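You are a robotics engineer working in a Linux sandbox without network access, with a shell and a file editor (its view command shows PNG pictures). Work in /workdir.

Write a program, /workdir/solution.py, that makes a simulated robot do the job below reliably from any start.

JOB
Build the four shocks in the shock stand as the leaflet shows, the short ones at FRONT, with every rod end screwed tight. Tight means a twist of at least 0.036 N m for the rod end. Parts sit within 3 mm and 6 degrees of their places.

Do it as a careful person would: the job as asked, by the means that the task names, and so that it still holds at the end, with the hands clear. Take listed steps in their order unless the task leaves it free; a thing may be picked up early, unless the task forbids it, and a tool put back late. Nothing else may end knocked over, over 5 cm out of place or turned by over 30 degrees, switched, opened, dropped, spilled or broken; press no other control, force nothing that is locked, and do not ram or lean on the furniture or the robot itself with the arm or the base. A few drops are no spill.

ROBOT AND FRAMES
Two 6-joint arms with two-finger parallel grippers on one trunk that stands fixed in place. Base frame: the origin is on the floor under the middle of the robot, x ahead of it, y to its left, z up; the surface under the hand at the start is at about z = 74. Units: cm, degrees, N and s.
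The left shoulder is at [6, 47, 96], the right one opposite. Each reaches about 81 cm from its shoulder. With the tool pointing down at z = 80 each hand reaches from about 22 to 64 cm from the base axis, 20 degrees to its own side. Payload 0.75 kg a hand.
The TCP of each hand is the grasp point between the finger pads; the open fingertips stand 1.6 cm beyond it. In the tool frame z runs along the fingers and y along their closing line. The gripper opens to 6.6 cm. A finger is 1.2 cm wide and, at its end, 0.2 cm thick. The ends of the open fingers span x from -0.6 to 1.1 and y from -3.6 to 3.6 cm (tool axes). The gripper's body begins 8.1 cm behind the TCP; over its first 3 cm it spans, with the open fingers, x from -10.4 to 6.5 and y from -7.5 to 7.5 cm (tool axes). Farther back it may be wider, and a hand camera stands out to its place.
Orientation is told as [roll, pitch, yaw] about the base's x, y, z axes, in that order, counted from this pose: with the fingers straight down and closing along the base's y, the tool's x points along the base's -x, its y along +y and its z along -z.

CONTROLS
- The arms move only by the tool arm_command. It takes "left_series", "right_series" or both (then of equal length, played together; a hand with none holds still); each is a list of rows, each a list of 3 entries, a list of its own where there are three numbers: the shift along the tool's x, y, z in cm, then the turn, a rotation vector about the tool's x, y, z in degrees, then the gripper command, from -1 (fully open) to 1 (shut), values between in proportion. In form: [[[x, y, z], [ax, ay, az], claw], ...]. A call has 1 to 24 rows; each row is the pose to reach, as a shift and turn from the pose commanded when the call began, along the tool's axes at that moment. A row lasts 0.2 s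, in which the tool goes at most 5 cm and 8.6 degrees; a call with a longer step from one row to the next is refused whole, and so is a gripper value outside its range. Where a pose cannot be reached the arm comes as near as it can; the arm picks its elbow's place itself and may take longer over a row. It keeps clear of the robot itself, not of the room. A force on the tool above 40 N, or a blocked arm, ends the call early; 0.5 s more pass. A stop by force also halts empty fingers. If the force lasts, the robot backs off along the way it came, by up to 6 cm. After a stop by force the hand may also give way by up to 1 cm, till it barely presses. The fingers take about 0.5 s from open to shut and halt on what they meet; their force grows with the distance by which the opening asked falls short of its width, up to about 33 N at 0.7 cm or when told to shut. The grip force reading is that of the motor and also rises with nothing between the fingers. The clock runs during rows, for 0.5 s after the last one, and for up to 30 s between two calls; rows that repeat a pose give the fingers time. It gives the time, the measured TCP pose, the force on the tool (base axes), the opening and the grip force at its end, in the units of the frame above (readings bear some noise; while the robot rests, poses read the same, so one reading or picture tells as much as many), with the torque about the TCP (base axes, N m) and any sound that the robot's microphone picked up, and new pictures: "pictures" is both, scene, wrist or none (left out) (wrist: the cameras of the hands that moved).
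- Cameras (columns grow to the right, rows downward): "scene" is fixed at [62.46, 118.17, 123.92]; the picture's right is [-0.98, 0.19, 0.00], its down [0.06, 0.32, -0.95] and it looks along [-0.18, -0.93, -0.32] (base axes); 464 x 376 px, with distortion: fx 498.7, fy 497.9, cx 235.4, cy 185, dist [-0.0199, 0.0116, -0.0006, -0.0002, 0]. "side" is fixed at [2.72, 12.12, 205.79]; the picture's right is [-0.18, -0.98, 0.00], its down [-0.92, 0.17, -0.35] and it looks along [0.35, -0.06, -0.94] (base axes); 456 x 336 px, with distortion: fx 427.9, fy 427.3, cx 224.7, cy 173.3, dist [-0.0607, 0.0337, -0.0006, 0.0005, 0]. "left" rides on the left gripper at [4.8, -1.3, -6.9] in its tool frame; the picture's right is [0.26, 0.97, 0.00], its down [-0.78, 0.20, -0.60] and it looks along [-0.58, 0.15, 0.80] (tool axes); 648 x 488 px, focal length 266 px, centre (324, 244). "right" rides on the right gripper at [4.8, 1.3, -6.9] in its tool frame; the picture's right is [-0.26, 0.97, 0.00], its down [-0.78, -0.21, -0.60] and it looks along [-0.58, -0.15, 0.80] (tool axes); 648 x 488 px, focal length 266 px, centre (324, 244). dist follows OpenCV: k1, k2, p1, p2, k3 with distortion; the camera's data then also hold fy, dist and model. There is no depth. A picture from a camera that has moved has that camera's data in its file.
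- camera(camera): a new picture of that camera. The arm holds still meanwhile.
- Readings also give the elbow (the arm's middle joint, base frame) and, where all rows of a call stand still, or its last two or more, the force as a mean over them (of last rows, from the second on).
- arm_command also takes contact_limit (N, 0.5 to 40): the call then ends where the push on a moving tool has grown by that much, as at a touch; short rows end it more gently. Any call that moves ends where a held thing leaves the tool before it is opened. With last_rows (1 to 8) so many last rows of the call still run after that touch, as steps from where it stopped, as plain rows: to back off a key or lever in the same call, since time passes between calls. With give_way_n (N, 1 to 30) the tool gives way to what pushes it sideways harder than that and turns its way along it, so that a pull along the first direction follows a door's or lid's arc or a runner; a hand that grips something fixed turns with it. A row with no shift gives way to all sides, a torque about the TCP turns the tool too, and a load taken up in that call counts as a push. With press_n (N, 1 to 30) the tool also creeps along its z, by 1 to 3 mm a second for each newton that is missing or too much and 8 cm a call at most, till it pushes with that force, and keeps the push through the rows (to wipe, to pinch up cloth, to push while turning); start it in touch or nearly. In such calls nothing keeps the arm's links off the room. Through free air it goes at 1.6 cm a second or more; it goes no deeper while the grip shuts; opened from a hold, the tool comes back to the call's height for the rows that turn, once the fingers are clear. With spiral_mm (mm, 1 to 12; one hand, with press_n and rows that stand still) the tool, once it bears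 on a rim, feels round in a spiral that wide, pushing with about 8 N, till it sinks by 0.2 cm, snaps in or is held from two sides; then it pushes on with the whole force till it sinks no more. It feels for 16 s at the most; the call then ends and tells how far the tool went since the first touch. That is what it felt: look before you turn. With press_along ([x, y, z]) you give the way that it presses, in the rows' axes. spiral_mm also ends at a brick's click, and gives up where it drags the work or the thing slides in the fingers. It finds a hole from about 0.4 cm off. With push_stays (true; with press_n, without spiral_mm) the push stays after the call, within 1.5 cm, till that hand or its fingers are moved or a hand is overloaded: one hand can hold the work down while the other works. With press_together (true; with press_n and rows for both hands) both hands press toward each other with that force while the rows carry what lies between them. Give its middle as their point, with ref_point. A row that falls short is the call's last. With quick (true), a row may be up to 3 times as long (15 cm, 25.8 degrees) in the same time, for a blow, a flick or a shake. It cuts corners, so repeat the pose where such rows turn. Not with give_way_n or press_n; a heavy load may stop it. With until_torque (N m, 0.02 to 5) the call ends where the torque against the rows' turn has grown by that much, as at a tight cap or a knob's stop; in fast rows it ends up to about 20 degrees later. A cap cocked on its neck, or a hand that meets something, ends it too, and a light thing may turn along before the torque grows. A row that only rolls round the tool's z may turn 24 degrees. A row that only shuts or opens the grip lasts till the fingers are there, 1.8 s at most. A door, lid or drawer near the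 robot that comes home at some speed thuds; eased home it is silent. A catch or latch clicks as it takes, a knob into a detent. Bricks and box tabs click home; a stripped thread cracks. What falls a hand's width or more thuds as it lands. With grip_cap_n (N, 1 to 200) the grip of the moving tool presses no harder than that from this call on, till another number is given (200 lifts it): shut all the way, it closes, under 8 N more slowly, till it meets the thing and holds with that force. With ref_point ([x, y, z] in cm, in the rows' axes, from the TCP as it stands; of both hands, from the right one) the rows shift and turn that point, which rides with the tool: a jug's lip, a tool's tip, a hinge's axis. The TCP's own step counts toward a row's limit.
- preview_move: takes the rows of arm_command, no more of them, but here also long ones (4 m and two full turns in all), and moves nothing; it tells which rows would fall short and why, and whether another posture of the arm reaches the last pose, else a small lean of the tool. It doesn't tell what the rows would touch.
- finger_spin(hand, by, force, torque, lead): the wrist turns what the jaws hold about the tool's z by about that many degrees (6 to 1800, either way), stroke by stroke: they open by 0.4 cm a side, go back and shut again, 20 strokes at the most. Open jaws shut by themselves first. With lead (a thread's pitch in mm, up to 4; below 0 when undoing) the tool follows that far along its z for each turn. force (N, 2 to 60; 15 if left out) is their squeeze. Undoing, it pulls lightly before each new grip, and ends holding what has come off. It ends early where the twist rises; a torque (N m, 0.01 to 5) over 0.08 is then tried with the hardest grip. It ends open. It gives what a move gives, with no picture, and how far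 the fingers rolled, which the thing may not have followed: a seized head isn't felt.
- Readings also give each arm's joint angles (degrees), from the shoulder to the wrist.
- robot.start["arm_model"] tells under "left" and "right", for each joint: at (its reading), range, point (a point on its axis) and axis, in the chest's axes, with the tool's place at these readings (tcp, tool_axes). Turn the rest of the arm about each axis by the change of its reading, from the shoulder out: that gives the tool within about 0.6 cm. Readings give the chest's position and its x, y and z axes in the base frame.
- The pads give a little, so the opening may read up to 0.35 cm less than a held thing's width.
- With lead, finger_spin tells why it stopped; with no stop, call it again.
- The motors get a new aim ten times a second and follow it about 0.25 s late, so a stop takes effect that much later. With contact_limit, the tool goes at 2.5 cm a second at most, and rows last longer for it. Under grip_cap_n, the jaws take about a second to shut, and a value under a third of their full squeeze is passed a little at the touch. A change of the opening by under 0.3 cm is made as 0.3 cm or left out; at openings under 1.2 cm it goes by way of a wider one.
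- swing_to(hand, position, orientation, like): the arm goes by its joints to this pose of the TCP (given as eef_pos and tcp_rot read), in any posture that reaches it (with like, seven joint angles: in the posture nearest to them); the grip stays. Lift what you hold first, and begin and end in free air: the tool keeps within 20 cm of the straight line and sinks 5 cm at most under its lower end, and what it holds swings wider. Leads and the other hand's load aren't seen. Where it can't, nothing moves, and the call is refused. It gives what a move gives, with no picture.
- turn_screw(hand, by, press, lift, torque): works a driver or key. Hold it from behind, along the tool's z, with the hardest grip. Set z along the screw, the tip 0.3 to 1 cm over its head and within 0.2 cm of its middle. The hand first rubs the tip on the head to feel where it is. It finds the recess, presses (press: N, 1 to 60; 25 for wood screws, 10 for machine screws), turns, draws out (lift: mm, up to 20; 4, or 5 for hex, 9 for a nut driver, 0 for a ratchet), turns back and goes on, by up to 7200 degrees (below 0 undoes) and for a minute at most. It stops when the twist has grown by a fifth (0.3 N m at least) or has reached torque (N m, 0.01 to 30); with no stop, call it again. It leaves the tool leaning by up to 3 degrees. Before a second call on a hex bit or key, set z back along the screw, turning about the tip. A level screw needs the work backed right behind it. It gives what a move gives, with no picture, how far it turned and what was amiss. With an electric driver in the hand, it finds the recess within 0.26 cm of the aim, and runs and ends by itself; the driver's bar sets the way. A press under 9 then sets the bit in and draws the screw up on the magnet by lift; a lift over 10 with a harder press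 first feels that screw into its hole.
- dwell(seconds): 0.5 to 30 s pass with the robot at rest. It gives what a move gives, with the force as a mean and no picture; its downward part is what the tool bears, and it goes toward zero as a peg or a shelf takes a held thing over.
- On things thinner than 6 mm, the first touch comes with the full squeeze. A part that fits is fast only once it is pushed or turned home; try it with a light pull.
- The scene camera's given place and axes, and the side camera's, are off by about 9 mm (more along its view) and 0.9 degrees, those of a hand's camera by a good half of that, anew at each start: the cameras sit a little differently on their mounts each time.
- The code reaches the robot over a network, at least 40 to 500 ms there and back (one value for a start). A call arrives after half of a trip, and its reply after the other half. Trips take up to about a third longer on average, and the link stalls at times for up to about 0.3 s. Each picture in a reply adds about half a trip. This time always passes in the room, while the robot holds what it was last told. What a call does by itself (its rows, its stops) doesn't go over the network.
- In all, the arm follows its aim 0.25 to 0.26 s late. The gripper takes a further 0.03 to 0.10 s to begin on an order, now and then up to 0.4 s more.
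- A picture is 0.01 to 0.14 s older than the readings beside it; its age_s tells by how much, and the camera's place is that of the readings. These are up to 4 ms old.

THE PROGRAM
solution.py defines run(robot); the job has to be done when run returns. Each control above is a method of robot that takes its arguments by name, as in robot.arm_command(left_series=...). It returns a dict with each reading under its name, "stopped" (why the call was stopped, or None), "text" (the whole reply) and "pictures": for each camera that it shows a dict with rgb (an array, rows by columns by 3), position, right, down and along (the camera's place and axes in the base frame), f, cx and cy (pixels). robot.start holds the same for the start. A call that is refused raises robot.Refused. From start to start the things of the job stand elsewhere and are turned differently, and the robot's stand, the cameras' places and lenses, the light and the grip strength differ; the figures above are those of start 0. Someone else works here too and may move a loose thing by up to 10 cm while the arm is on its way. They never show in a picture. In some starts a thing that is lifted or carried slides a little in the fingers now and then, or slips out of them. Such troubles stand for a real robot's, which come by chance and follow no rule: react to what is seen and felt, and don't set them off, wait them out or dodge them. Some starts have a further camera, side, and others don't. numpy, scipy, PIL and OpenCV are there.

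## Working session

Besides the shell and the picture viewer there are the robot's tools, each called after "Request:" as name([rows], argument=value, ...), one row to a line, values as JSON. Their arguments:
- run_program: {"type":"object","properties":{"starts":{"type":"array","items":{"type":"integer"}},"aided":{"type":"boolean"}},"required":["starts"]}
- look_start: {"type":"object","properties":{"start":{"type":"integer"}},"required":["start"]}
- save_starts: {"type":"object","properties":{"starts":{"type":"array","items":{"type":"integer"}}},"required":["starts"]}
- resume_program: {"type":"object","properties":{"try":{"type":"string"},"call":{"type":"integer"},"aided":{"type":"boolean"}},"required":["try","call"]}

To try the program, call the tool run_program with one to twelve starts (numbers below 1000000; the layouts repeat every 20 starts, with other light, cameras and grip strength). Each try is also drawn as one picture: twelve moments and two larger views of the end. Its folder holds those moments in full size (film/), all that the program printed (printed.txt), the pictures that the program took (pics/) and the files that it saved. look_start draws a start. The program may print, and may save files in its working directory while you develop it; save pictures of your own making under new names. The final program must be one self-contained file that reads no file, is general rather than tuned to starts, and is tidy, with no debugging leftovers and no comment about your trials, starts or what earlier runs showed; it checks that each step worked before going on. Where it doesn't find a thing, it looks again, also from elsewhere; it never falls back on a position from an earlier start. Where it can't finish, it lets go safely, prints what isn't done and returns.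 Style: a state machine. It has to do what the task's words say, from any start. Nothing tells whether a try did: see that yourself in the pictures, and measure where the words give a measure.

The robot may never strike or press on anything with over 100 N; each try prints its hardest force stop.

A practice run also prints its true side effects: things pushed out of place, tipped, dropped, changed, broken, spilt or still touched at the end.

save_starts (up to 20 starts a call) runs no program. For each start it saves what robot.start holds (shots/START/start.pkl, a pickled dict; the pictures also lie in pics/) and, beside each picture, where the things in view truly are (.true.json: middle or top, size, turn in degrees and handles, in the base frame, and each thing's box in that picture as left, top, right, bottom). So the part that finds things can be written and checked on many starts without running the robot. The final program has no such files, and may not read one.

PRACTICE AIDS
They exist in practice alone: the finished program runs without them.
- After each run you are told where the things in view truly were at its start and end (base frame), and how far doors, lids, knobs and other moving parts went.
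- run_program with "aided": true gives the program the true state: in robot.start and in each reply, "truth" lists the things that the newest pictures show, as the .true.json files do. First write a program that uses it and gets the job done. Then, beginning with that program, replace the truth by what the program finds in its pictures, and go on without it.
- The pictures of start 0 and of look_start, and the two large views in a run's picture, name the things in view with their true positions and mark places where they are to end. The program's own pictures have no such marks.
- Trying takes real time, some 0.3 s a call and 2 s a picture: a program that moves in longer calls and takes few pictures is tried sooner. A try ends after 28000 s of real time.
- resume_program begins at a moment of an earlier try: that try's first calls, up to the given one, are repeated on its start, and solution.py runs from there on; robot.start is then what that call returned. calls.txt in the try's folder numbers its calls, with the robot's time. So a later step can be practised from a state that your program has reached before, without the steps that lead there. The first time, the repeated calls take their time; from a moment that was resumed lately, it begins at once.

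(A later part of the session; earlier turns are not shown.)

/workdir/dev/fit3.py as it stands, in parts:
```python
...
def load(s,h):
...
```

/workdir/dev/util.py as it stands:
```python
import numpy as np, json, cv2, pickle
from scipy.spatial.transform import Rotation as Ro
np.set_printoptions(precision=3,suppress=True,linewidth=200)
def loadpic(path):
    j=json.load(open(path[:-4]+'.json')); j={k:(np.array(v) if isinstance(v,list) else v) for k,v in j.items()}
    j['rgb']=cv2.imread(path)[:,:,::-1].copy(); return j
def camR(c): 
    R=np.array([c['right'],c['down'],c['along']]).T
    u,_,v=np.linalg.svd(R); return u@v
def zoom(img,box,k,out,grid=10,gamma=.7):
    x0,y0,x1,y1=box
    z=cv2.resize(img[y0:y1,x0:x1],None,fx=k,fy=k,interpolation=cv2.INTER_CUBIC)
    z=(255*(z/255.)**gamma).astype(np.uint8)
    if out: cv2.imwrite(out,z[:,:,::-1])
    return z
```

```bash
mkdir -p /workdir/src && cd /workdir && cat > src/10_core.py <<'E'
import cv2
import numpy as np

cv2.setNumThreads(1)

# Lengths are in cm and angles in degrees. The bench frame has its origin under the middle of the row of sockets,
# y along the row toward FRONT, x away from the lettering, and z as in the base frame.
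UP = np.array([0.0, 0.0, 1.0])
TABLE_Z = 74.0
BOARD = np.array([[-16.0, -32.0, TABLE_Z], [9.96, 32.0, 74.9]])
PLATE = np.array([[-4.16, -10.29, 74.9], [2.9, 10.29, 75.95]])
BLOCK = np.array([[-2.0, -9.61, 75.95], [2.01, 9.61, 77.32]])
RACK = np.array([[4.6, 10.3, 74.9], [8.4, 31.2, 76.6]])
SOCKET_Y = (7.2, 2.4, -2.4, -7.2)
RING_IN, RING_OUT, RING_Z = 1.225, 1.665, 78.04


class Trouble(Exception):
    """A step did not come off; the state machine decides how to go on."""


# ---------------------------------------------------------------------------------------------------------------------
# Geometry
# ---------------------------------------------------------------------------------------------------------------------

def norm(v, **kw):
    return np.linalg.norm(v, **kw)


def unit(v):
    return np.asarray(v, float) / max(norm(v), 1e-12)


def wrap(angle, period=360.0):
    return (angle + period / 2) % period - period / 2


def bearing(v):
    return np.degrees(np.arctan2(v[1], v[0]))


def between(a, b):
    return np.degrees(np.arccos(np.clip(unit(a) @ unit(b), -1, 1)))


def turn(v):
    """Rotation matrix of a rotation vector."""
    return cv2.Rodrigues(np.radians(np.asarray(v, float)))[0]


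def turn_of(R):
    """Rotation vector of a rotation matrix."""
    v = np.array([R[2, 1] - R[1, 2], R[0, 2] - R[2, 0], R[1, 0] - R[0, 1]]) / 2
    s, c = norm(v), (np.trace(R) - 1) / 2
    if c < -0.99:
        return np.degrees(cv2.Rodrigues(R)[0].ravel())
    return np.degrees(v * (np.arctan2(s, c) / s if s > 1e-9 else 1.0))


def turn_onto(a, b):
    """The least rotation that takes direction a to direction b."""
    axis = np.cross(a, b)
    return turn(unit(axis if norm(axis) > 1e-9 else across(a)[0]) * between(a, b))


def across(axis):
    """Two unit vectors square to the axis and to each other."""
    u = unit(np.cross(axis, UP if abs(axis[2]) < 0.9 else [0.0, 1.0, 0.0]))
    return u, np.cross(axis, u)


def rot_y(angle):
    c, s = np.cos(np.radians(angle)), np.sin(np.radians(angle))
    return np.array([[c, 0, s], [0, 1, 0], [-s, 0, c]])


def rot_z(angle):
    c, s = np.cos(np.radians(angle)), np.sin(np.radians(angle))
    return np.array([[c, -s, 0], [s, c, 0], [0, 0, 1]])


def squared_up(M):
    u, _, v = np.linalg.svd(M)
    return u @ v


def tool_axes(heading, lean):
    """Fingers down with a level closing line. The camera looks toward the heading; the fingers lean that way."""
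    return rot_z(heading) @ rot_y(180.0 - lean)


class Pose:
    """A rigid frame: origin p and axes R (as columns)."""

    def __init__(self, p, R):
        self.p, self.R = np.array(p, float), R

    def __matmul__(self, other):
        return Pose(self.p + self.R @ other.p, self.R @ other.R)

    def inverse(self):
        return Pose(-self.R.T @ self.p, self.R.T)

    def out_of(self, points):
        return self.p + np.asarray(points) @ self.R.T

    def into(self, points):
        return (np.asarray(points) - self.p) @ self.R

    def shifted(self, shift):
        return Pose(self.p + shift, self.R)

    def nudged(self, d):
        return Pose(self.p + d[:3], turn(d[3:]) @ self.R)

    def minus(self, other):
        return np.r_[self.p - other.p, turn_of(self.R @ other.R.T)]

    def turned_about(self, point, R):
        return Pose(point + R @ (self.p - point), R @ self.R)

    def line_to(self, goal, step, turn_step=6.0):
        d = goal.minus(self)
        n = int(max(1, np.ceil(norm(d[:3]) / step), np.ceil(norm(d[3:]) / turn_step)))
        return [self.nudged(d * k / n) for k in range(1, n + 1)]


# ---------------------------------------------------------------------------------------------------------------------
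# Arm kinematics and their calibration
# ---------------------------------------------------------------------------------------------------------------------

JOINTS = [0, 1, 3, 4, 5, 6]
TOOL_DOWN = np.diag([-1.0, 1.0, -1.0])


def read_pose(reading, side):
    roll, pitch, yaw = reading[side + "_tcp_rot"]
    return Pose(reading[side + "_eef_pos"], rot_z(yaw) @ rot_y(pitch) @ turn([roll, 0, 0]) @ TOOL_DOWN)


def given_camera(picture):
    return Pose(picture["position"], squared_up(np.array([picture[k] for k in ("right", "down", "along")]).T))


class Linkage:
    """The arm as its motors read it: waist, shoulder, elbow and a spherical wrist."""

    def __init__(self, model, chest):
        points, at = np.array(model["point"]), model["at"]
        self.sign = np.sign(model["axis"][0][2])
        self.shoulder = points[1] + np.round(chest, 1)
        upper = points[3] - points[1]
        self.upper, self.fore = norm(upper), norm(points[5] - points[3])
        self.tool = norm(model["tcp"] - points[5])
        self.crank = np.degrees(np.arctan2(upper @ rot_z(self.sign * at[0])[:, 0], upper[2])) - at[1]
        self.limits = np.array(model["range"])[JOINTS]

    def forward(self, q):
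        waist = rot_z(self.sign * q[0])
        fore = waist @ rot_y(q[1] + q[2])
        R = fore @ rot_z(self.sign * q[3]) @ rot_y(q[4]) @ rot_z(self.sign * q[5])
        elbow = self.shoulder + waist @ rot_y(q[1] + self.crank)[:, 2] * self.upper
        return Pose(elbow + fore[:, 2] * self.fore + R[:, 2] * self.tool, R)

    def inverse(self, pose):
        """Joint angles with the elbow up, or None where the wrist is out of reach."""
        w = pose.p - pose.R[:, 2] * self.tool - self.shoulder
        c = (w @ w - self.upper ** 2 - self.fore ** 2) / (2 * self.upper * self.fore)
        if abs(c) >= 1:
            return None
        bend = np.arccos(c)
        rise = np.arctan2(np.hypot(w[0], w[1]), w[2]) - np.arctan2(self.fore * np.sin(bend), self.upper + self.fore * c)
        waist, shoulder, elbow = bearing(w), np.degrees(rise) - self.crank, np.degrees(bend) + self.crank
        W = (rot_z(waist) @ rot_y(shoulder + elbow)).T @ pose.R
        return np.array([self.sign * waist, shoulder, elbow, self.sign * bearing(W[:2, 2]),
                         np.degrees(np.arccos(np.clip(W[2, 2], -1, 1))), self.sign * bearing([-W[2, 0], W[2, 1]])])

    def refined(self, q, pose, weight):
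        """Joint angles that agree best with a coarse reading q and a reading of the tool's pose."""
        here = self.forward(q)
        J = np.array([self.forward(q + d).minus(here) for d in np.eye(6) * 0.01]).T / 0.01 * weight[:, None]
        return q + np.linalg.solve(J.T @ J + np.eye(6), J.T @ (pose.minus(here) * weight))


class Calibration:
    """Where the tool and its camera truly are in the bench frame for given motor angles, learned from pictures.

    The unknowns: the camera's seat (6), joint offsets (6), the shoulder's place and turn (6) and sag of two joints."""

    SPREAD = np.r_[[0.5] * 3, [0.5] * 3, 1.5, 1.0, 1.0, 3.0, 2.5, 3.0, 2.0, 2.0, 0.6, 0.5, 0.5, 3.0, 0.4, 0.4]
    SCATTER = np.diag([0.02] * 3 + [0.04] * 3) ** 2

    def __init__(self, linkage, mount):
        self.linkage, self.mount = linkage, mount
        self.guess_bench(np.zeros(2), 0.0)

    def guess_bench(self, middle, yaw):
        """Start afresh from a rough idea of where the stand is in the base frame."""
        shoulder = self.linkage.shoulder
        self.prior = np.zeros(20)
        self.prior[12:15] = rot_z(-yaw) @ (shoulder - np.r_[middle, 0.0]) - shoulder
        self.prior[17] = -yaw
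        self.x, self.cov = self.prior.copy(), np.diag(self.SPREAD ** 2)
        self.fixes, self.seat = [], None

    def _offsets(self, q, x):
        upper, fore = np.sin(np.radians([q[1] + self.linkage.crank, q[1] + q[2]]))
        return x[6:12] + np.array([0, x[18] * (upper + 0.6 * fore - 1.2), x[19] * (fore - 0.9), 0, 0, 0])

    def _base(self, x):
        R, shoulder = rot_z(x[17]) @ turn([x[15], x[16], 0]), self.linkage.shoulder
        return Pose(shoulder + x[12:15] - R @ shoulder, R)

    def shoulder(self):
        return self.linkage.shoulder + self.x[12:15]

    def tool(self, q, x=None):
        x = self.x if x is None else x
        return self._base(x) @ self.linkage.forward(q + self._offsets(q, x))

    def lens(self, x=None):
        """The camera in the tool's frame."""
        x = self.x if x is None else x
        return self.mount.nudged(x[:6])

    def camera(self, q, x=None):
        return self.tool(q, x) @ self.lens(x)

    def joints(self, pose):
        q = self.linkage.inverse(self._base(self.x).inverse() @ pose)
        return None if q is None else q - self._offsets(q - self.x[6:12], self.x)

    def _slopes(self, q):
        here = self.camera(q)
        return np.array([self.camera(q, self.x + d).minus(here) for d in np.eye(20) * 0.01]).T / 0.01

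    def camera_doubt(self, q):
        J = self._slopes(q)
        return J @ self.cov @ J.T + self.SCATTER

    def learn(self, q, camera, information):
        """Take in one camera pose measured against the bench."""
        H = information
        self.fixes.append([q, camera, H - H @ np.linalg.solve(H + np.linalg.inv(self.SCATTER), H), self._slopes(q)])
        del self.fixes[20:-40]
        for _ in range(3):
            self._solve(relinearise=len(self.fixes) < 12)

    def _solve(self, relinearise):
        H = np.diag(self.SPREAD ** -2.0)
        g = H @ (self.x - self.prior)
        if self.seat is not None:
            H[:3, :3] += self.seat[1]
            g[:3] += self.seat[1] @ (self.x[:3] - self.seat[0])
        for fix in self.fixes:
            if relinearise:
                fix[3] = self._slopes(fix[0])
            q, camera, W, J = fix
            r = self.camera(q).minus(camera)
            weight = 1 / (1 + r @ W @ r / 20) if len(self.fixes) > 5 and fix is not self.fixes[-1] else 1.0
            H += weight * J.T @ W @ J
            g += weight * J.T @ W @ r
        self.cov = np.linalg.inv(H)
        self.x = self.x - self.cov @ g
E
cat > src/20_hand.py <<'E'


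# ---------------------------------------------------------------------------------------------------------------------
# Moving a hand
# ---------------------------------------------------------------------------------------------------------------------

FULL_OPENING = 6.6


class Hand:
    """One arm, driven through joint angles so that the friction of each joint can be allowed for."""

    def __init__(self, robot, side):
        start = robot.start
        self.robot, self.side = robot, side
        self.linkage = Linkage(start["arm_model"][side], start["chest position"])
        self.take_reading(start)
        self.aim = self.linkage.forward(self.q)
        self.aim_known = True
        self.calibration = Calibration(self.linkage, self.aim.inverse() @ given_camera(start["pictures"][side]))
        self.claw = -1.0
        self.drag = np.array([0.3, 0.8, 0.3, 0.2, 0.2, 0.4])
        self.bias = np.array([0.0, 0.3, 0.0, 0.0, 0.0, 0.0])
        self.gain = np.ones(3, np.float32)

    def take_reading(self, reply):
        coarse = np.array(reply[self.side + "_joint angles"])[JOINTS]
        self.q = self.linkage.refined(coarse, read_pose(reply, self.side), np.array([4.0] * 3 + [1.0] * 3))
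        self.opening = reply[self.side + "_opening"]
        self.reply = reply

    def pose(self):
        return self.calibration.tool(self.q)

    def slack(self, pose):
        """Degrees by which the joints stay inside their comfortable ranges at a pose; negative if they do not."""
        q = self.calibration.joints(pose)
        if q is None:
            return -90.0
        limits = self.linkage.limits
        inside = np.minimum(q - limits[:, 0], limits[:, 1] - q) - [4, 2.5, 4, 4, 4, 4]
        return min(inside.min(), (q[2] - self.linkage.crank - 26) / 2, q[4] - 14, 110 - abs(q[3]))

    def joints(self, pose):
        q = self.calibration.joints(pose)
        if q is None:
            raise Trouble("a pose is out of the %s arm's reach" % self.side)
        return q

    def command(self, aims, **options):
        """Send motor angles as rows, with rows put in between where a step is too long. Returns why it stopped."""
        rows, last = [], self.aim
        for q in aims:
            goal = self.linkage.forward(q)
            rows += last.line_to(goal, 4.8, 8.4)
            last = goal
        while rows:
            batch, rows = rows[:24], rows[24:]
            back = self.aim.inverse()
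            series = [[d.p.tolist(), turn_of(d.R).tolist(), float(self.claw)] for d in (back @ row for row in batch)]
            self.take_reading(self.robot.arm_command(**{self.side + "_series": series}, **options))
            self.aim = batch[-1]
            if self.reply["stopped"]:
                self.lose_aim()
                return self.reply["stopped"]
        return None

    def lose_aim(self):
        """After a stop the commanded pose is only known to lie near the measured one."""
        self.aim, self.aim_known = self.linkage.forward(self.q - self.bias), False

    def regain_aim(self):
        """Command the present pose absolutely. Only in free air."""
        if self.aim_known:
            return
        q = self.q - self.bias
        pose = self.linkage.forward(q)
        R = pose.R @ TOOL_DOWN
        angles = [bearing([R[2, 2], R[2, 1]]), -np.degrees(np.arcsin(R[2, 0])), bearing(R[:2, 0])]
        try:
            reply = self.robot.swing_to(hand=self.side, position=pose.p.tolist(),
                                        orientation=[float(a) for a in angles], like=np.insert(q, 2, 0.0).tolist())
        except self.robot.Refused:
            return
        self.take_reading(reply)
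        self.aim, self.aim_known = pose, not reply["stopped"]

    def follow_joints(self, path, free=True, **options):
        """Go through motor angles, leading each joint by its friction. In free air the friction is learned too."""
        aims, last, way = [], self.q, np.zeros(6)
        for q in path:
            way = np.clip(way + (q - last) / 0.06, -1, 1)
            aims.append(q - self.bias + way * self.drag)
            last = q
        stopped = self.command(aims + [aims[-1], last - self.bias], **options)
        if free and not stopped:
            miss = np.clip(self.q - last, -0.5, 0.5)
            self.bias += 0.15 * miss * np.abs(way)
            self.drag = np.clip(self.drag - 0.15 * miss * way, 0.0, 1.3)
        return stopped

    def follow(self, poses, **options):
        return self.follow_joints([self.joints(pose) for pose in poses], **options)

    def straight(self, goal, step=1.5, **options):
        return self.follow(self.pose().line_to(goal, step), **options)

    def joint_path(self, start, goal, pace=1.0):
        """Joint angles from start to goal, slow at both ends."""
        d = self.linkage.forward(goal).minus(self.linkage.forward(start))
        rows = max(np.abs((goal - start) / [4, 4, 6, 7, 7, 8]).max(), norm(d[:3]) / 4.0, norm(d[3:]) / 7.5) / pace
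        t = np.linspace(0, 1, int(np.ceil(rows * 1.2)) + 2)[1:]
        return [start + (goal - start) * (0.6 * k + 0.4 * k * k * (3 - 2 * k)) for k in t]

    def settle(self, goal, point=np.zeros(3), sideways=0.05, upright=0.12, tries=8):
        """Bring a point of the tool to where it is at the goal pose, by the readings. Returns whether it got there."""
        for attempt in range(tries + 1):
            here = self.pose()
            miss = goal.out_of(point) - here.out_of(point)
            twist = turn_of(goal.R @ here.R.T)
            if norm(miss[:2]) < sideways and abs(miss[2]) < upright and norm(twist) < 1.5:
                return True
            if attempt < tries:
                R = goal.R if norm(twist) > 1.0 else here.R
                self.follow([Pose(goal.out_of(point) - R @ point, R)])
        return False

    def set_opening(self, opening, **options):
        self.claw = float(np.clip(1 - 2 * opening / FULL_OPENING, -1, 1))
        return self.command([self.q - self.bias] * 2, **options)
E
cat > src/30_view.py <<'E'


# ---------------------------------------------------------------------------------------------------------------------
# Pictures, and the camera's pose from the edges of the board and the stand
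# ---------------------------------------------------------------------------------------------------------------------

WOOD = np.array([170.0, 144.0, 106.0], np.float32)
# Colour weights whose sum drops from the inside to the outside of an edge: board, plate, block, socket ring.
EDGE_COLOURS = np.array([[1, 0, -1], [-1, 0, 1], [-1, 1, 0], [0, 0.7, 0.5]], np.float32)
EDGE_SCATTER = np.array([0.8, 0.8, 0.7, 1.0])
# Corners of one finger in the tool's frame, y counted outward from its pad.
FINGER_HULL = np.array([[x, y, z] for x, y, z in [(-0.6, 0, 1.6), (0.6, 0, 1.6), (-0.6, 0.3, 1.6), (0.6, 0.3, 1.6),
                                                  (1.8, 0, -4), (-1.8, 0, -4), (1.8, 3.8, -3.2), (-1.8, 3.8, -3.2),
                                                  (1.8, 0, -7), (-1.8, 0, -7), (1.8, 4, -7), (-1.8, 4, -7)]])


def behind_box(points, eye, box, grow=0.12):
    d = eye - points
    d = np.where(np.abs(d) < 1e-9, 1e-9, d)
    a, b = (box[0] - grow - points) / d, (box[1] + grow - points) / d
    enter, leave = np.minimum(a, b).max(1), np.maximum(a, b).min(1)
    return (leave > np.maximum(enter, 0.004)) & (enter < 1)


def behind_post(points, eye, middle, radius, low, high):
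    d = eye - points
    rise = np.where(np.abs(d[:, 2]) < 1e-9, 1e-9, d[:, 2])
    a, b = (low - points[:, 2]) / rise, (high - points[:, 2]) / rise
    enter, leave = np.maximum(np.minimum(a, b), 0), np.minimum(np.maximum(a, b), 1)
    e = points[:, :2] - middle[:2]
    t = np.clip(-(e * d[:, :2]).sum(1) / ((d[:, :2] ** 2).sum(1) + 1e-9), enter, leave)
    return (leave > enter) & (norm(e + t[:, None] * d[:, :2], axis=1) < radius)


def bench_edges(eye, posts, rings):
    """Points on the bench's outlines that are seen from the eye, with tangent, outward direction and kind."""
    found = []
    for kind, (box, step) in enumerate(((BOARD, 1.0), (PLATE, 0.4), (BLOCK, 0.4))):
        for a in range(3):
            b, c = (a + 1) % 3, (a + 2) % 3
            for i, j in ((0, 0), (0, 1), (1, 0), (1, 1)):
                if ((eye[b] > box[i, b]) == bool(i)) == ((eye[c] > box[j, c]) == bool(j)):
                    continue
                if box is PLATE and a == 1 and i == 0 and j == 0:
                    continue
                n = max(1, int((box[1, a] - box[0, a]) / step))
                e = np.zeros((n, 10))
                e[:, a] = box[0, a] + (np.arange(n) + 0.5) / n * (box[1, a] - box[0, a])
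                e[:, [b, c, 3 + a, 6 + b, 6 + c, 9]] = box[i, b], box[j, c], 1, 2 * i - 1, 2 * j - 1, kind
                found.append(e)
    t = np.arange(24) * np.pi / 12
    out, along = np.c_[np.cos(t), np.sin(t), 0 * t], np.c_[-np.sin(t), np.cos(t), 0 * t]
    for y in SOCKET_Y if rings else ():
        for radius, way in ((RING_IN, -1), (RING_OUT, 1)):
            found.append(np.c_[out * radius + [0, y, RING_Z], along, out * way, 0 * t + 3])
    e = np.vstack(found)
    P, kind = e[:, :3], e[:, 9].astype(int)
    hidden = behind_box(P, eye, PLATE) & (kind < 1) | behind_box(P, eye, BLOCK) & (kind < 2) | behind_box(P, eye, RACK)
    for y in SOCKET_Y:
        hidden |= behind_post(P, eye, np.array([0, y]), RING_OUT + 0.12, BLOCK[1, 2], RING_Z + 0.12) & (kind < 3)
    for post in posts:
        hidden |= behind_post(P, eye, *post)
    return P[~hidden], e[~hidden, 3:6], e[~hidden, 6:9], kind[~hidden]


class View:
    """One picture of a hand's camera, with the camera's and the tool's pose in the bench frame."""

    def __init__(self, hand, picture):
        calibration = hand.calibration
        self.hand, self.opening = hand, hand.opening
        self.raw = picture["rgb"].astype(np.float32)
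        self.image = self.raw * hand.gain
        self.size = np.array(self.raw.shape[1::-1])
        self.f, self.centre = picture["f"], np.array([picture["cx"], picture["cy"]]) - 0.5
        read = given_camera(picture) @ calibration.mount.inverse()
        self.q = hand.linkage.refined(hand.q, read, np.array([50.0] * 3 + [100.0] * 3))
        self.camera = calibration.camera(self.q)
        self.fingers = self.finger_mask(0.12 + 2 * np.sqrt(calibration.cov[:3, :3].trace() / 3))
        self.blocked = self.fingers.copy()

    def tool(self):
        return self.camera @ self.hand.calibration.lens().inverse()

    def project(self, points, camera=None):
        X = (camera or self.camera).into(points)
        return X[..., :2] / np.maximum(X[..., 2:], 0.3) * self.f + self.centre

    def depth(self, points):
        return self.camera.into(points)[..., 2]

    def rays(self, pixels):
        d = (np.asarray(pixels, float) - self.centre) / self.f
        return np.concatenate([d, np.ones(d.shape[:-1] + (1,))], -1) @ self.camera.R.T

    def at_height(self, pixels, z):
        d = self.rays(pixels)
        return self.camera.p + d * ((z - self.camera.p[2]) / np.minimum(d[..., 2:], -1e-3))

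    def shows(self, pixels, border=3, mask=None):
        ok = ((pixels > border) & (pixels < self.size - 1 - border)).all(-1)
        cell = np.rint(pixels[ok]).astype(int)
        ok[ok] = ~(self.blocked if mask is None else mask)[cell[:, 1], cell[:, 0]]
        return ok

    def outline_mask(self, points, camera=None):
        """Mask of the convex hull of the points."""
        mask = np.zeros(self.raw.shape[:2], np.uint8)
        hull = cv2.convexHull(np.clip(self.project(points, camera) * 8, -1e5, 1e5).astype(np.int32))
        return cv2.fillConvexPoly(mask, hull, 1, shift=3) > 0

    def finger_mask(self, grow):
        mask, lens = np.zeros(self.raw.shape[:2], bool), self.hand.calibration.lens()
        margin = np.vstack([np.eye(3), -np.eye(3)]) * grow
        for way in (-1, 1):
            corners = (FINGER_HULL + [0, self.opening / 2, 0]) * [1, way, 1]
            mask |= self.outline_mask((corners[:, None] + margin).reshape(-1, 3), lens)
        return mask

    def sample(self, pixels, image=None):
        grid = np.asarray(pixels, np.float32)
        return cv2.remap(self.image if image is None else image, grid[..., 0], grid[..., 1], cv2.INTER_LINEAR,
                         borderMode=cv2.BORDER_REPLICATE)

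    def find_edges(self, pixels, normals, colours, reach, contrast=7.0):
        """Search along each normal for the drop of a colour sum. Returns the offsets and which ones were found."""
        s = np.arange(-reach - 3, reach + 3.01, 0.5)
        line = pixels[:, None] + s[:, None] * normals[:, None]
        along = normals[:, None, ::-1] * [-1, 1]
        profile = (self.sample(line - along) + self.sample(line) + self.sample(line + along)) / 3
        level = (profile * colours[:, None]).sum(2)
        drop, s = level[:, :-4] - level[:, 4:], s[2:-2]
        best = np.where(np.abs(s) <= reach, drop * (1 - 0.5 * (s / (reach + 1)) ** 2), -1e9).argmax(1)
        n = np.arange(len(pixels))
        near = profile[n[:, None], best[:, None] + np.arange(-2, 7)]
        jump = near[:, :1] - near[:, -1:]
        share = ((near - near[:, -1:]) * jump).sum(2) / ((jump ** 2).sum(2) + 1e-6)
        offset = s[best] - 1.75 + 0.5 * share[:, 1:-1].sum(1)
        return offset, (drop[n, best] > contrast) & (np.abs(s[best]) < reach) & (np.abs(offset - s[best]) < 1)

    def _match_bench(self, camera, posts, reach):
        P, along, out, kind = bench_edges(camera.p, posts, rings=reach <= 4)
        uv = self.project(P, camera)
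        normal = (self.project(P + 0.01 * along, camera) - uv)[:, ::-1] * [-1, 1]
        length = norm(normal, axis=1)
        normal *= (np.sign((normal * (self.project(P + 0.01 * out, camera) - uv)).sum(1)) / (length + 1e-12))[:, None]
        ok = (camera.into(P)[:, 2] > 2) & (length > 0.015) & self.shows(uv, 4)
        P, uv, normal, kind = P[ok], uv[ok], normal[ok], kind[ok]
        if len(P) < 12:
            return None
        offset, ok = self.find_edges(uv, normal, EDGE_COLOURS[kind], reach)
        return (P[ok], (uv + offset[:, None] * normal)[ok], normal[ok], kind[ok], len(P)) if ok.sum() >= 12 else None

    def _track(self, camera, posts, reaches, expected, stiffness):
        H = g = None
        for reach in reaches:
            match = self._match_bench(camera, posts, reach)
            if match is None:
                return None
            P, uv, normal, kind, sought = match
            for width in reach / np.array([2.0, 3.0, 4.0, 4.0]):
                X = camera.into(P)
                r = ((self.project(P, camera) - uv) * normal).sum(1)
                pull = np.c_[normal, -(normal * X[:, :2]).sum(1) / X[:, 2]] * self.f / X[:, 2:] @ camera.R.T
                J = np.c_[-pull, np.radians(np.cross(pull, P - camera.p))]
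                w = 1 / (1 + (r / width) ** 2) ** 2 / np.maximum(EDGE_SCATTER[kind], width) ** 2
                H, g = (J.T * w) @ J, (J.T * w) @ r
                step = -np.linalg.solve(H + stiffness, g + stiffness @ camera.minus(expected))
                camera, g = camera.nudged(step), g + H @ step
        good = int((np.abs(r) < 0.7).sum())
        return good, good / sought, camera, H, g

    def locate(self, posts):
        """Fix the camera's pose on the bench and teach the calibration. Returns whether the bench was made out."""
        calibration, expected = self.hand.calibration, self.camera
        doubt = calibration.camera_doubt(self.q)
        stiffness = np.linalg.inv(doubt)
        blur = self.f * (np.sqrt(doubt[:3, :3].trace()) / 25 + np.radians(np.sqrt(doubt[3:, 3:].trace())))
        reaches = [r for r in (20, 12, 6) if r < 4 * blur] + [3, 2]
        starts = [expected]
        if blur > 4:
            size, way = np.linalg.eigh(doubt * np.outer(*[[0.04] * 3 + [0.017] * 3] * 2))
            for k in (-1, -2, -3):
                d = way[:, k] * np.sqrt(size[k]) / np.array([0.04] * 3 + [0.017] * 3)
                starts += [expected.nudged(1.2 * d), expected.nudged(-1.2 * d)]
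        tracks = [t for t in (self._track(s, posts, reaches, expected, stiffness) for s in starts) if t]
        if not tracks:
            return False
        good, share, camera, H, g = max(tracks, key=lambda t: t[0])
        self.fit = good, share
        if good < (100 if blur > 4 else 25) or share < (0.5 if blur > 4 else 0.35):
            return False
        self.camera = camera
        calibration.learn(self.q, camera.nudged(-np.linalg.solve(H + np.diag([4.0] * 3 + [1.0] * 3), g)), H)
        self.balance()
        return True

    def balance(self):
        """Scale the colours so that the board has its usual ones."""
        x, y = np.meshgrid(np.arange(-15, 9.5), np.arange(-31, 31.5))
        P = np.c_[x.ravel(), y.ravel(), np.full(x.size, BOARD[1, 2])]
        uv = self.project(P)
        uv = uv[self.shows(uv) & (self.depth(P) > 2) & ~behind_box(P, self.camera.p, PLATE, 1.5)]
        if len(uv) > 60:
            colours = self.sample(uv[None], self.raw)[0]
            level = colours.sum(1, keepdims=True) + 1
            self.hand.gain = (WOOD / np.median(colours / level, 0) / np.percentile(level, 60)).astype(np.float32)
            self.image = self.raw * self.hand.gain

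    def rough_stand(self):
        """Middle and yaw of the teal block in this view's present frame, or None unless all of it shows."""
        r, g, b = np.moveaxis(cv2.GaussianBlur(self.raw, (0, 0), 1.0), 2, 0)
        wood = (r > 1.2 * b) & (r > 1.05 * g) & (r < 1.5 * g) & (r > 60)
        teal = cv2.morphologyEx(((g > 1.45 * r + 4) & (b > 1.3 * r)).astype(np.uint8), cv2.MORPH_CLOSE, np.ones((3, 3)))
        count, labels, stats, _ = cv2.connectedComponentsWithStats(teal)
        for k in 1 + np.argsort(-stats[1:count, cv2.CC_STAT_AREA])[:6]:
            blob = (labels == k).astype(np.uint8)
            around = cv2.dilate(blob, np.ones((41, 41))) > blob
            pixels = np.argwhere(blob)[:, ::-1]
            if len(pixels) < 300 or wood[around].mean() < 0.25:
                continue
            middle, sides, angle = cv2.minAreaRect(self.at_height(pixels, BLOCK[1, 2])[:, :2].astype(np.float32))
            if 16.5 < max(sides) < 24 and 3 < min(sides) < 7.5:
                return np.array(middle), wrap(angle + (90 if sides[0] > sides[1] else 0), 180)
        return None
E
cat > dev/t_core.py <<'E'
import sys,glob,pickle,time; sys.path.insert(0,'/workdir/dev')
from util import loadpic
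exec(''.join(open(f).read() for f in sorted(glob.glob('/workdir/src/[123]*.py'))))
np.set_printoptions(precision=2,suppress=True,linewidth=200)
class R: pass
for s in (0,5,10,12):
    rb=R(); rb.start=pickle.load(open(f'/workdir/shots/{s}/start.pkl','rb'))
    for side in ('right','left'):
        h=Hand(rb,side); found=False; t0=time.time(); out=[]
        posts=[(np.array([6.5,12.5+5.5*k]),1.4,75,84) for k in range(4)]
        for f in sorted(glob.glob(f'/workdir/runs/004_start{s}/pics/*_{side}.png')):
            pic=loadpic(f); h.q=h.linkage.inverse(given_camera(pic)@h.calibration.mount.inverse())
            v=View(h,pic)
            if not found:
                if side=='right':
                    o=v.rough_stand()
                    if o is None: out.append('no'); continue
                    print(f[-13:],o)
                h.calibration.guess_bench(*o); v=View(h,pic)
            e=v.camera; ok=v.locate(posts); found|=ok
            d=v.camera.minus(e)
            out.append('%s%d/%.2f:%.2f,%.2f'%('' if ok else 'X',*getattr(v,'fit',(0,0)),norm(d[:3]),norm(d[3:])))
        print(s,side,'%.1fs'%(time.time()-t0),' '.join(out)); c=h.calibration; print('   x',c.x,'\n   sd',np.sqrt(np.diag(c.cov)))
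E
python3 dev/t_core.py
```

```text
000_right.png (array([44.42, -2.46]), -3.2940292358398438)
0 right 2.5s 210/0.87:1.40,1.41 289/0.86:0.68,2.07 355/0.79:0.26,0.37 297/0.76:0.24,0.28 289/0.75:0.04,0.05 434/0.82:0.06,0.08 201/0.70:0.02,0.03 307/0.85:0.00,0.04 290/0.81:0.01,0.02 251/0.80:0.01,0.02 281/0.76:0.01,0.02 356/0.73:0.07,0.08 308/0.76:0.01,0.02 150/0.70:0.02,0.03 195/0.74:0.01,0.02 245/0.86:0.03,0.04 304/0.64:0.02,0.02 308/0.65:0.01,0.01 320/0.68:0.02,0.03 283/0.83:0.02,0.02 235/0.81:0.02,0.03 331/0.86:0.01,0.04 309/0.74:0.02,0.07 343/0.87:0.02,0.03 195/0.66:0.01,0.01 284/0.73:0.01,0.01 295/0.76:0.00,0.03 294/0.76:0.00,0.01 301/0.79:0.00,0.02 305/0.89:0.01,0.02 262/0.80:0.01,0.02 373/0.87:0.01,0.02 297/0.68:0.00,0.02 290/0.80:0.01,0.04 358/0.85:0.01,0.02 352/0.84:0.01,0.01 350/0.84:0.01,0.01 258/0.84:0.04,0.02 268/0.86:0.02,0.02 119/0.76:0.01,0.02 232/0.85:0.02,0.02
   x [  0.33   0.24  -0.63  -0.45  -0.25  -0.07  -0.52  -0.23  -0.31  -1.54   0.69  -2.61 -45.03   1.98  -0.15  -0.28   0.26   1.     0.11  -0.27] 
   sd [0.02 0.04 0.04 0.02 0.02 0.49 1.33 0.15 0.1  0.03 0.06 0.49 0.03 0.03 0.06 0.08 0.08 1.33 0.05 0.15]
0 left 1.6s 136/0.83:1.77,4.34 217/0.78:0.44,0.88 251/0.93:0.22,0.24 160/0.88:0.29,0.28 249/0.75:0.08,0.07 469/0.89:0.09,0.11 335/0.86:0.01,0.07 324/0.86:0.02,0.07 326/0.86:0.02,0.02 329/0.87:0.02,0.03 426/0.86:0.05,0.02 279/0.85:0.01,0.04 330/0.88:0.03,0.02 331/0.90:0.02,0.03 168/0.78:0.01,0.01 260/0.78:0.01,0.04 249/0.80:0.01,0.03 246/0.79:0.01,0.01 268/0.82:0.01,0.02 254/0.86:0.01,0.02 426/0.90:0.01,0.01
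   x [ -0.48   0.15   0.66   0.04  -0.08   0.02   0.66   0.26  -0.04  -0.32   0.94  -0.72 -44.66   1.8    0.19   0.06  -0.13   0.58   0.03  -0.18] 
   sd [0.02 0.04 0.05 0.02 0.03 0.49 1.34 0.22 0.13 0.04 0.07 0.49 0.05 0.05 0.08 0.11 0.09 1.34 0.08 0.21]
000_right.png (array([44.35, -7.04]), -6.380638122558594)
5 right 1.7s 182/0.85:2.12,3.08 278/0.82:1.23,2.64 347/0.79:0.21,1.03 272/0.70:0.08,0.08 258/0.67:0.04,0.08 262/0.82:0.21,0.18 257/0.76:0.04,0.05 301/0.72:0.02,0.05 300/0.72:0.01,0.03 288/0.76:0.01,0.02 291/0.72:0.01,0.04 377/0.77:0.11,0.08 359/0.85:0.04,0.04 409/0.82:0.02,0.04 284/0.70:0.01,0.03 258/0.86:0.02,0.02 317/0.67:0.01,0.03 323/0.68:0.01,0.02 323/0.68:0.01,0.02 269/0.86:0.02,0.03 243/0.73:0.01,0.03 335/0.77:0.03,0.03 258/0.84:0.06,0.04
   x [  0.25  -0.22   0.4   -0.21   0.18  -0.09  -1.05  -0.34   0.45  -3.46  -0.52  -4.04 -45.02   7.16   0.1   -0.4    0.26   2.07   0.08  -0.12] 
   sd [0.02 0.04 0.05 0.02 0.03 0.49 1.33 0.16 0.11 0.04 0.09 0.49 0.04 0.03 0.09 0.08 0.09 1.34 0.05 0.22]
5 left 0.1s X71/0.40:0.00,0.00
   x [  0.     0.     0.     0.     0.     0.     0.     0.     0.     0.     0.     0.   -50.12   2.44   0.     0.     0.     6.38   0.     0.  ] 
   sd [0.5 0.5 0.5 0.5 0.5 0.5 1.5 1.  1.  3.  2.5 3.  2.  2.  0.6 0.5 0.5 3.  0.4 0.4]
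000_right.png (array([49.01, -0.52]), -2.8239974975585938)
10 right 2.5s 186/0.64:1.73,1.82 235/0.88:0.54,1.16 352/0.79:0.69,0.70 302/0.78:0.36,0.13 302/0.78:0.11,0.11 426/0.81:0.41,0.28 221/0.62:0.02,0.01 340/0.83:0.06,0.03 334/0.83:0.03,0.06 273/0.82:0.03,0.09 291/0.78:0.02,0.03 224/0.89:0.02,0.04 315/0.78:0.03,0.05 197/0.74:0.03,0.06 225/0.87:0.14,0.03 266/0.88:0.03,0.04 308/0.65:0.03,0.04 336/0.71:0.05,0.09 332/0.70:0.01,0.02 279/0.90:0.02,0.02 277/0.76:0.03,0.05 340/0.88:0.03,0.03 320/0.76:0.01,0.00 200/0.67:0.01,0.02 335/0.85:0.02,0.02 365/0.84:0.01,0.02 388/0.88:0.01,0.02 382/0.89:0.01,0.03 302/0.68:0.01,0.02 293/0.82:0.02,0.04 352/0.89:0.01,0.02 276/0.79:0.04,0.04 150/0.68:0.00,0.02 323/0.88:0.01,0.02 351/0.91:0.01,0.04 354/0.92:0.01,0.02 345/0.90:0.02,0.03 266/0.89:0.07,0.04 213/0.78:0.06,0.03 119/0.77:0.03,0.03 255/0.85:0.03,0.03
   x [ -0.26  -0.35   0.17  -0.03   0.38   0.03  -0.4   -0.8    0.43  -1.6    1.44  -1.57 -49.28   1.96  -0.05  -0.34   0.5    0.89   0.1   -0.31] 
   sd [0.01 0.04 0.04 0.02 0.02 0.49 1.34 0.15 0.1  0.03 0.06 0.49 0.03 0.03 0.06 0.07 0.08 1.34 0.05 0.2 ]
10 left 1.1s X35/0.66:0.00,0.00 325/0.84:1.22,3.23 326/0.88:1.32,0.72 322/0.88:0.56,0.07 141/0.74:0.06,0.08 322/0.86:0.04,0.09 311/0.85:0.05,0.05 205/0.86:0.02,0.03 202/0.87:0.01,0.02 194/0.86:0.01,0.02 402/0.86:0.02,0.10
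   x [  0.06   0.11  -0.28   0.34  -0.24  -0.11   0.64  -0.21   0.04  -2.11   2.45   3.49 -49.27   1.4    0.29   0.21   0.31   0.26   0.05  -0.01] 
   sd [0.03 0.05 0.12 0.04 0.04 0.49 1.34 0.39 0.23 0.08 0.15 0.5  0.09 0.07 0.16 0.18 0.18 1.34 0.14 0.36]
000_right.png (array([ 50.  , -11.24]), 4.36735200881958)
12 right 2.5s 207/0.68:1.53,2.38 239/0.90:0.46,2.12 318/0.82:0.37,0.59 307/0.76:0.38,0.20 206/0.80:0.05,0.02 289/0.80:0.49,0.34 318/0.75:0.04,0.02 341/0.81:0.01,0.04 323/0.77:0.02,0.02 327/0.78:0.01,0.02 320/0.77:0.01,0.02 157/0.71:0.02,0.03 313/0.82:0.04,0.05 383/0.91:0.05,0.04 260/0.79:0.03,0.02 370/0.81:0.03,0.03 308/0.81:0.01,0.03 309/0.80:0.01,0.05 302/0.80:0.01,0.01 225/0.78:0.01,0.03 256/0.90:0.02,0.02 273/0.86:0.02,0.03 288/0.71:0.01,0.03 251/0.80:0.01,0.03 185/0.65:0.02,0.03 296/0.80:0.02,0.03 307/0.81:0.01,0.02 295/0.81:0.02,0.03 314/0.73:0.01,0.02 340/0.86:0.01,0.01 319/0.74:0.02,0.04 241/0.79:0.02,0.04 273/0.72:0.02,0.03 287/0.83:0.01,0.02 270/0.84:0.01,0.02 253/0.84:0.03,0.06 270/0.86:0.01,0.02 238/0.92:0.04,0.01 210/0.89:0.04,0.03 155/0.76:0.03,0.02 238/0.91:0.03,0.02
   x [ -0.22  -0.16  -0.49   0.16  -0.51   0.07   0.69   0.04  -0.11   2.88   0.04   2.08 -50.    11.38  -0.14   0.19  -0.03  -1.55   0.05  -0.11] 
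   sd [0.02 0.04 0.05 0.02 0.02 0.49 1.34 0.12 0.09 0.03 0.06 0.49 0.03 0.03 0.07 0.05 0.07 1.34 0.04 0.14]
12 left 1.7s X63/0.94:0.00,0.00 250/0.84:0.75,3.62 152/0.85:0.85,0.35 248/0.74:0.37,1.10 311/0.83:0.08,0.04 272/0.90:0.07,0.04 115/0.79:0.03,0.08 315/0.84:0.02,0.02 299/0.80:0.02,0.02 307/0.81:0.01,0.02 147/0.82:0.01,0.02 439/0.83:0.07,0.08 271/0.79:0.02,0.02 314/0.69:0.01,0.04 303/0.85:0.01,0.01 424/0.88:0.03,0.02 286/0.87:0.03,0.06 307/0.85:0.01,0.02 297/0.86:0.01,0.03 141/0.82:0.02,0.02 223/0.79:0.02,0.02 452/0.86:0.03,0.04 312/0.85:0.01,0.02 203/0.79:0.00,0.02
   x [ -0.55  -0.02  -0.02   0.17   0.15   0.07  -0.71  -0.41   0.37  -2.24   0.61  -2.17 -49.7   11.65   0.21   0.25   0.2   -1.4    0.06  -0.19] 
   sd [0.02 0.04 0.06 0.02 0.03 0.49 1.34 0.3  0.14 0.04 0.07 0.5  0.07 0.05 0.1  0.16 0.14 1.34 0.08 0.28]
```

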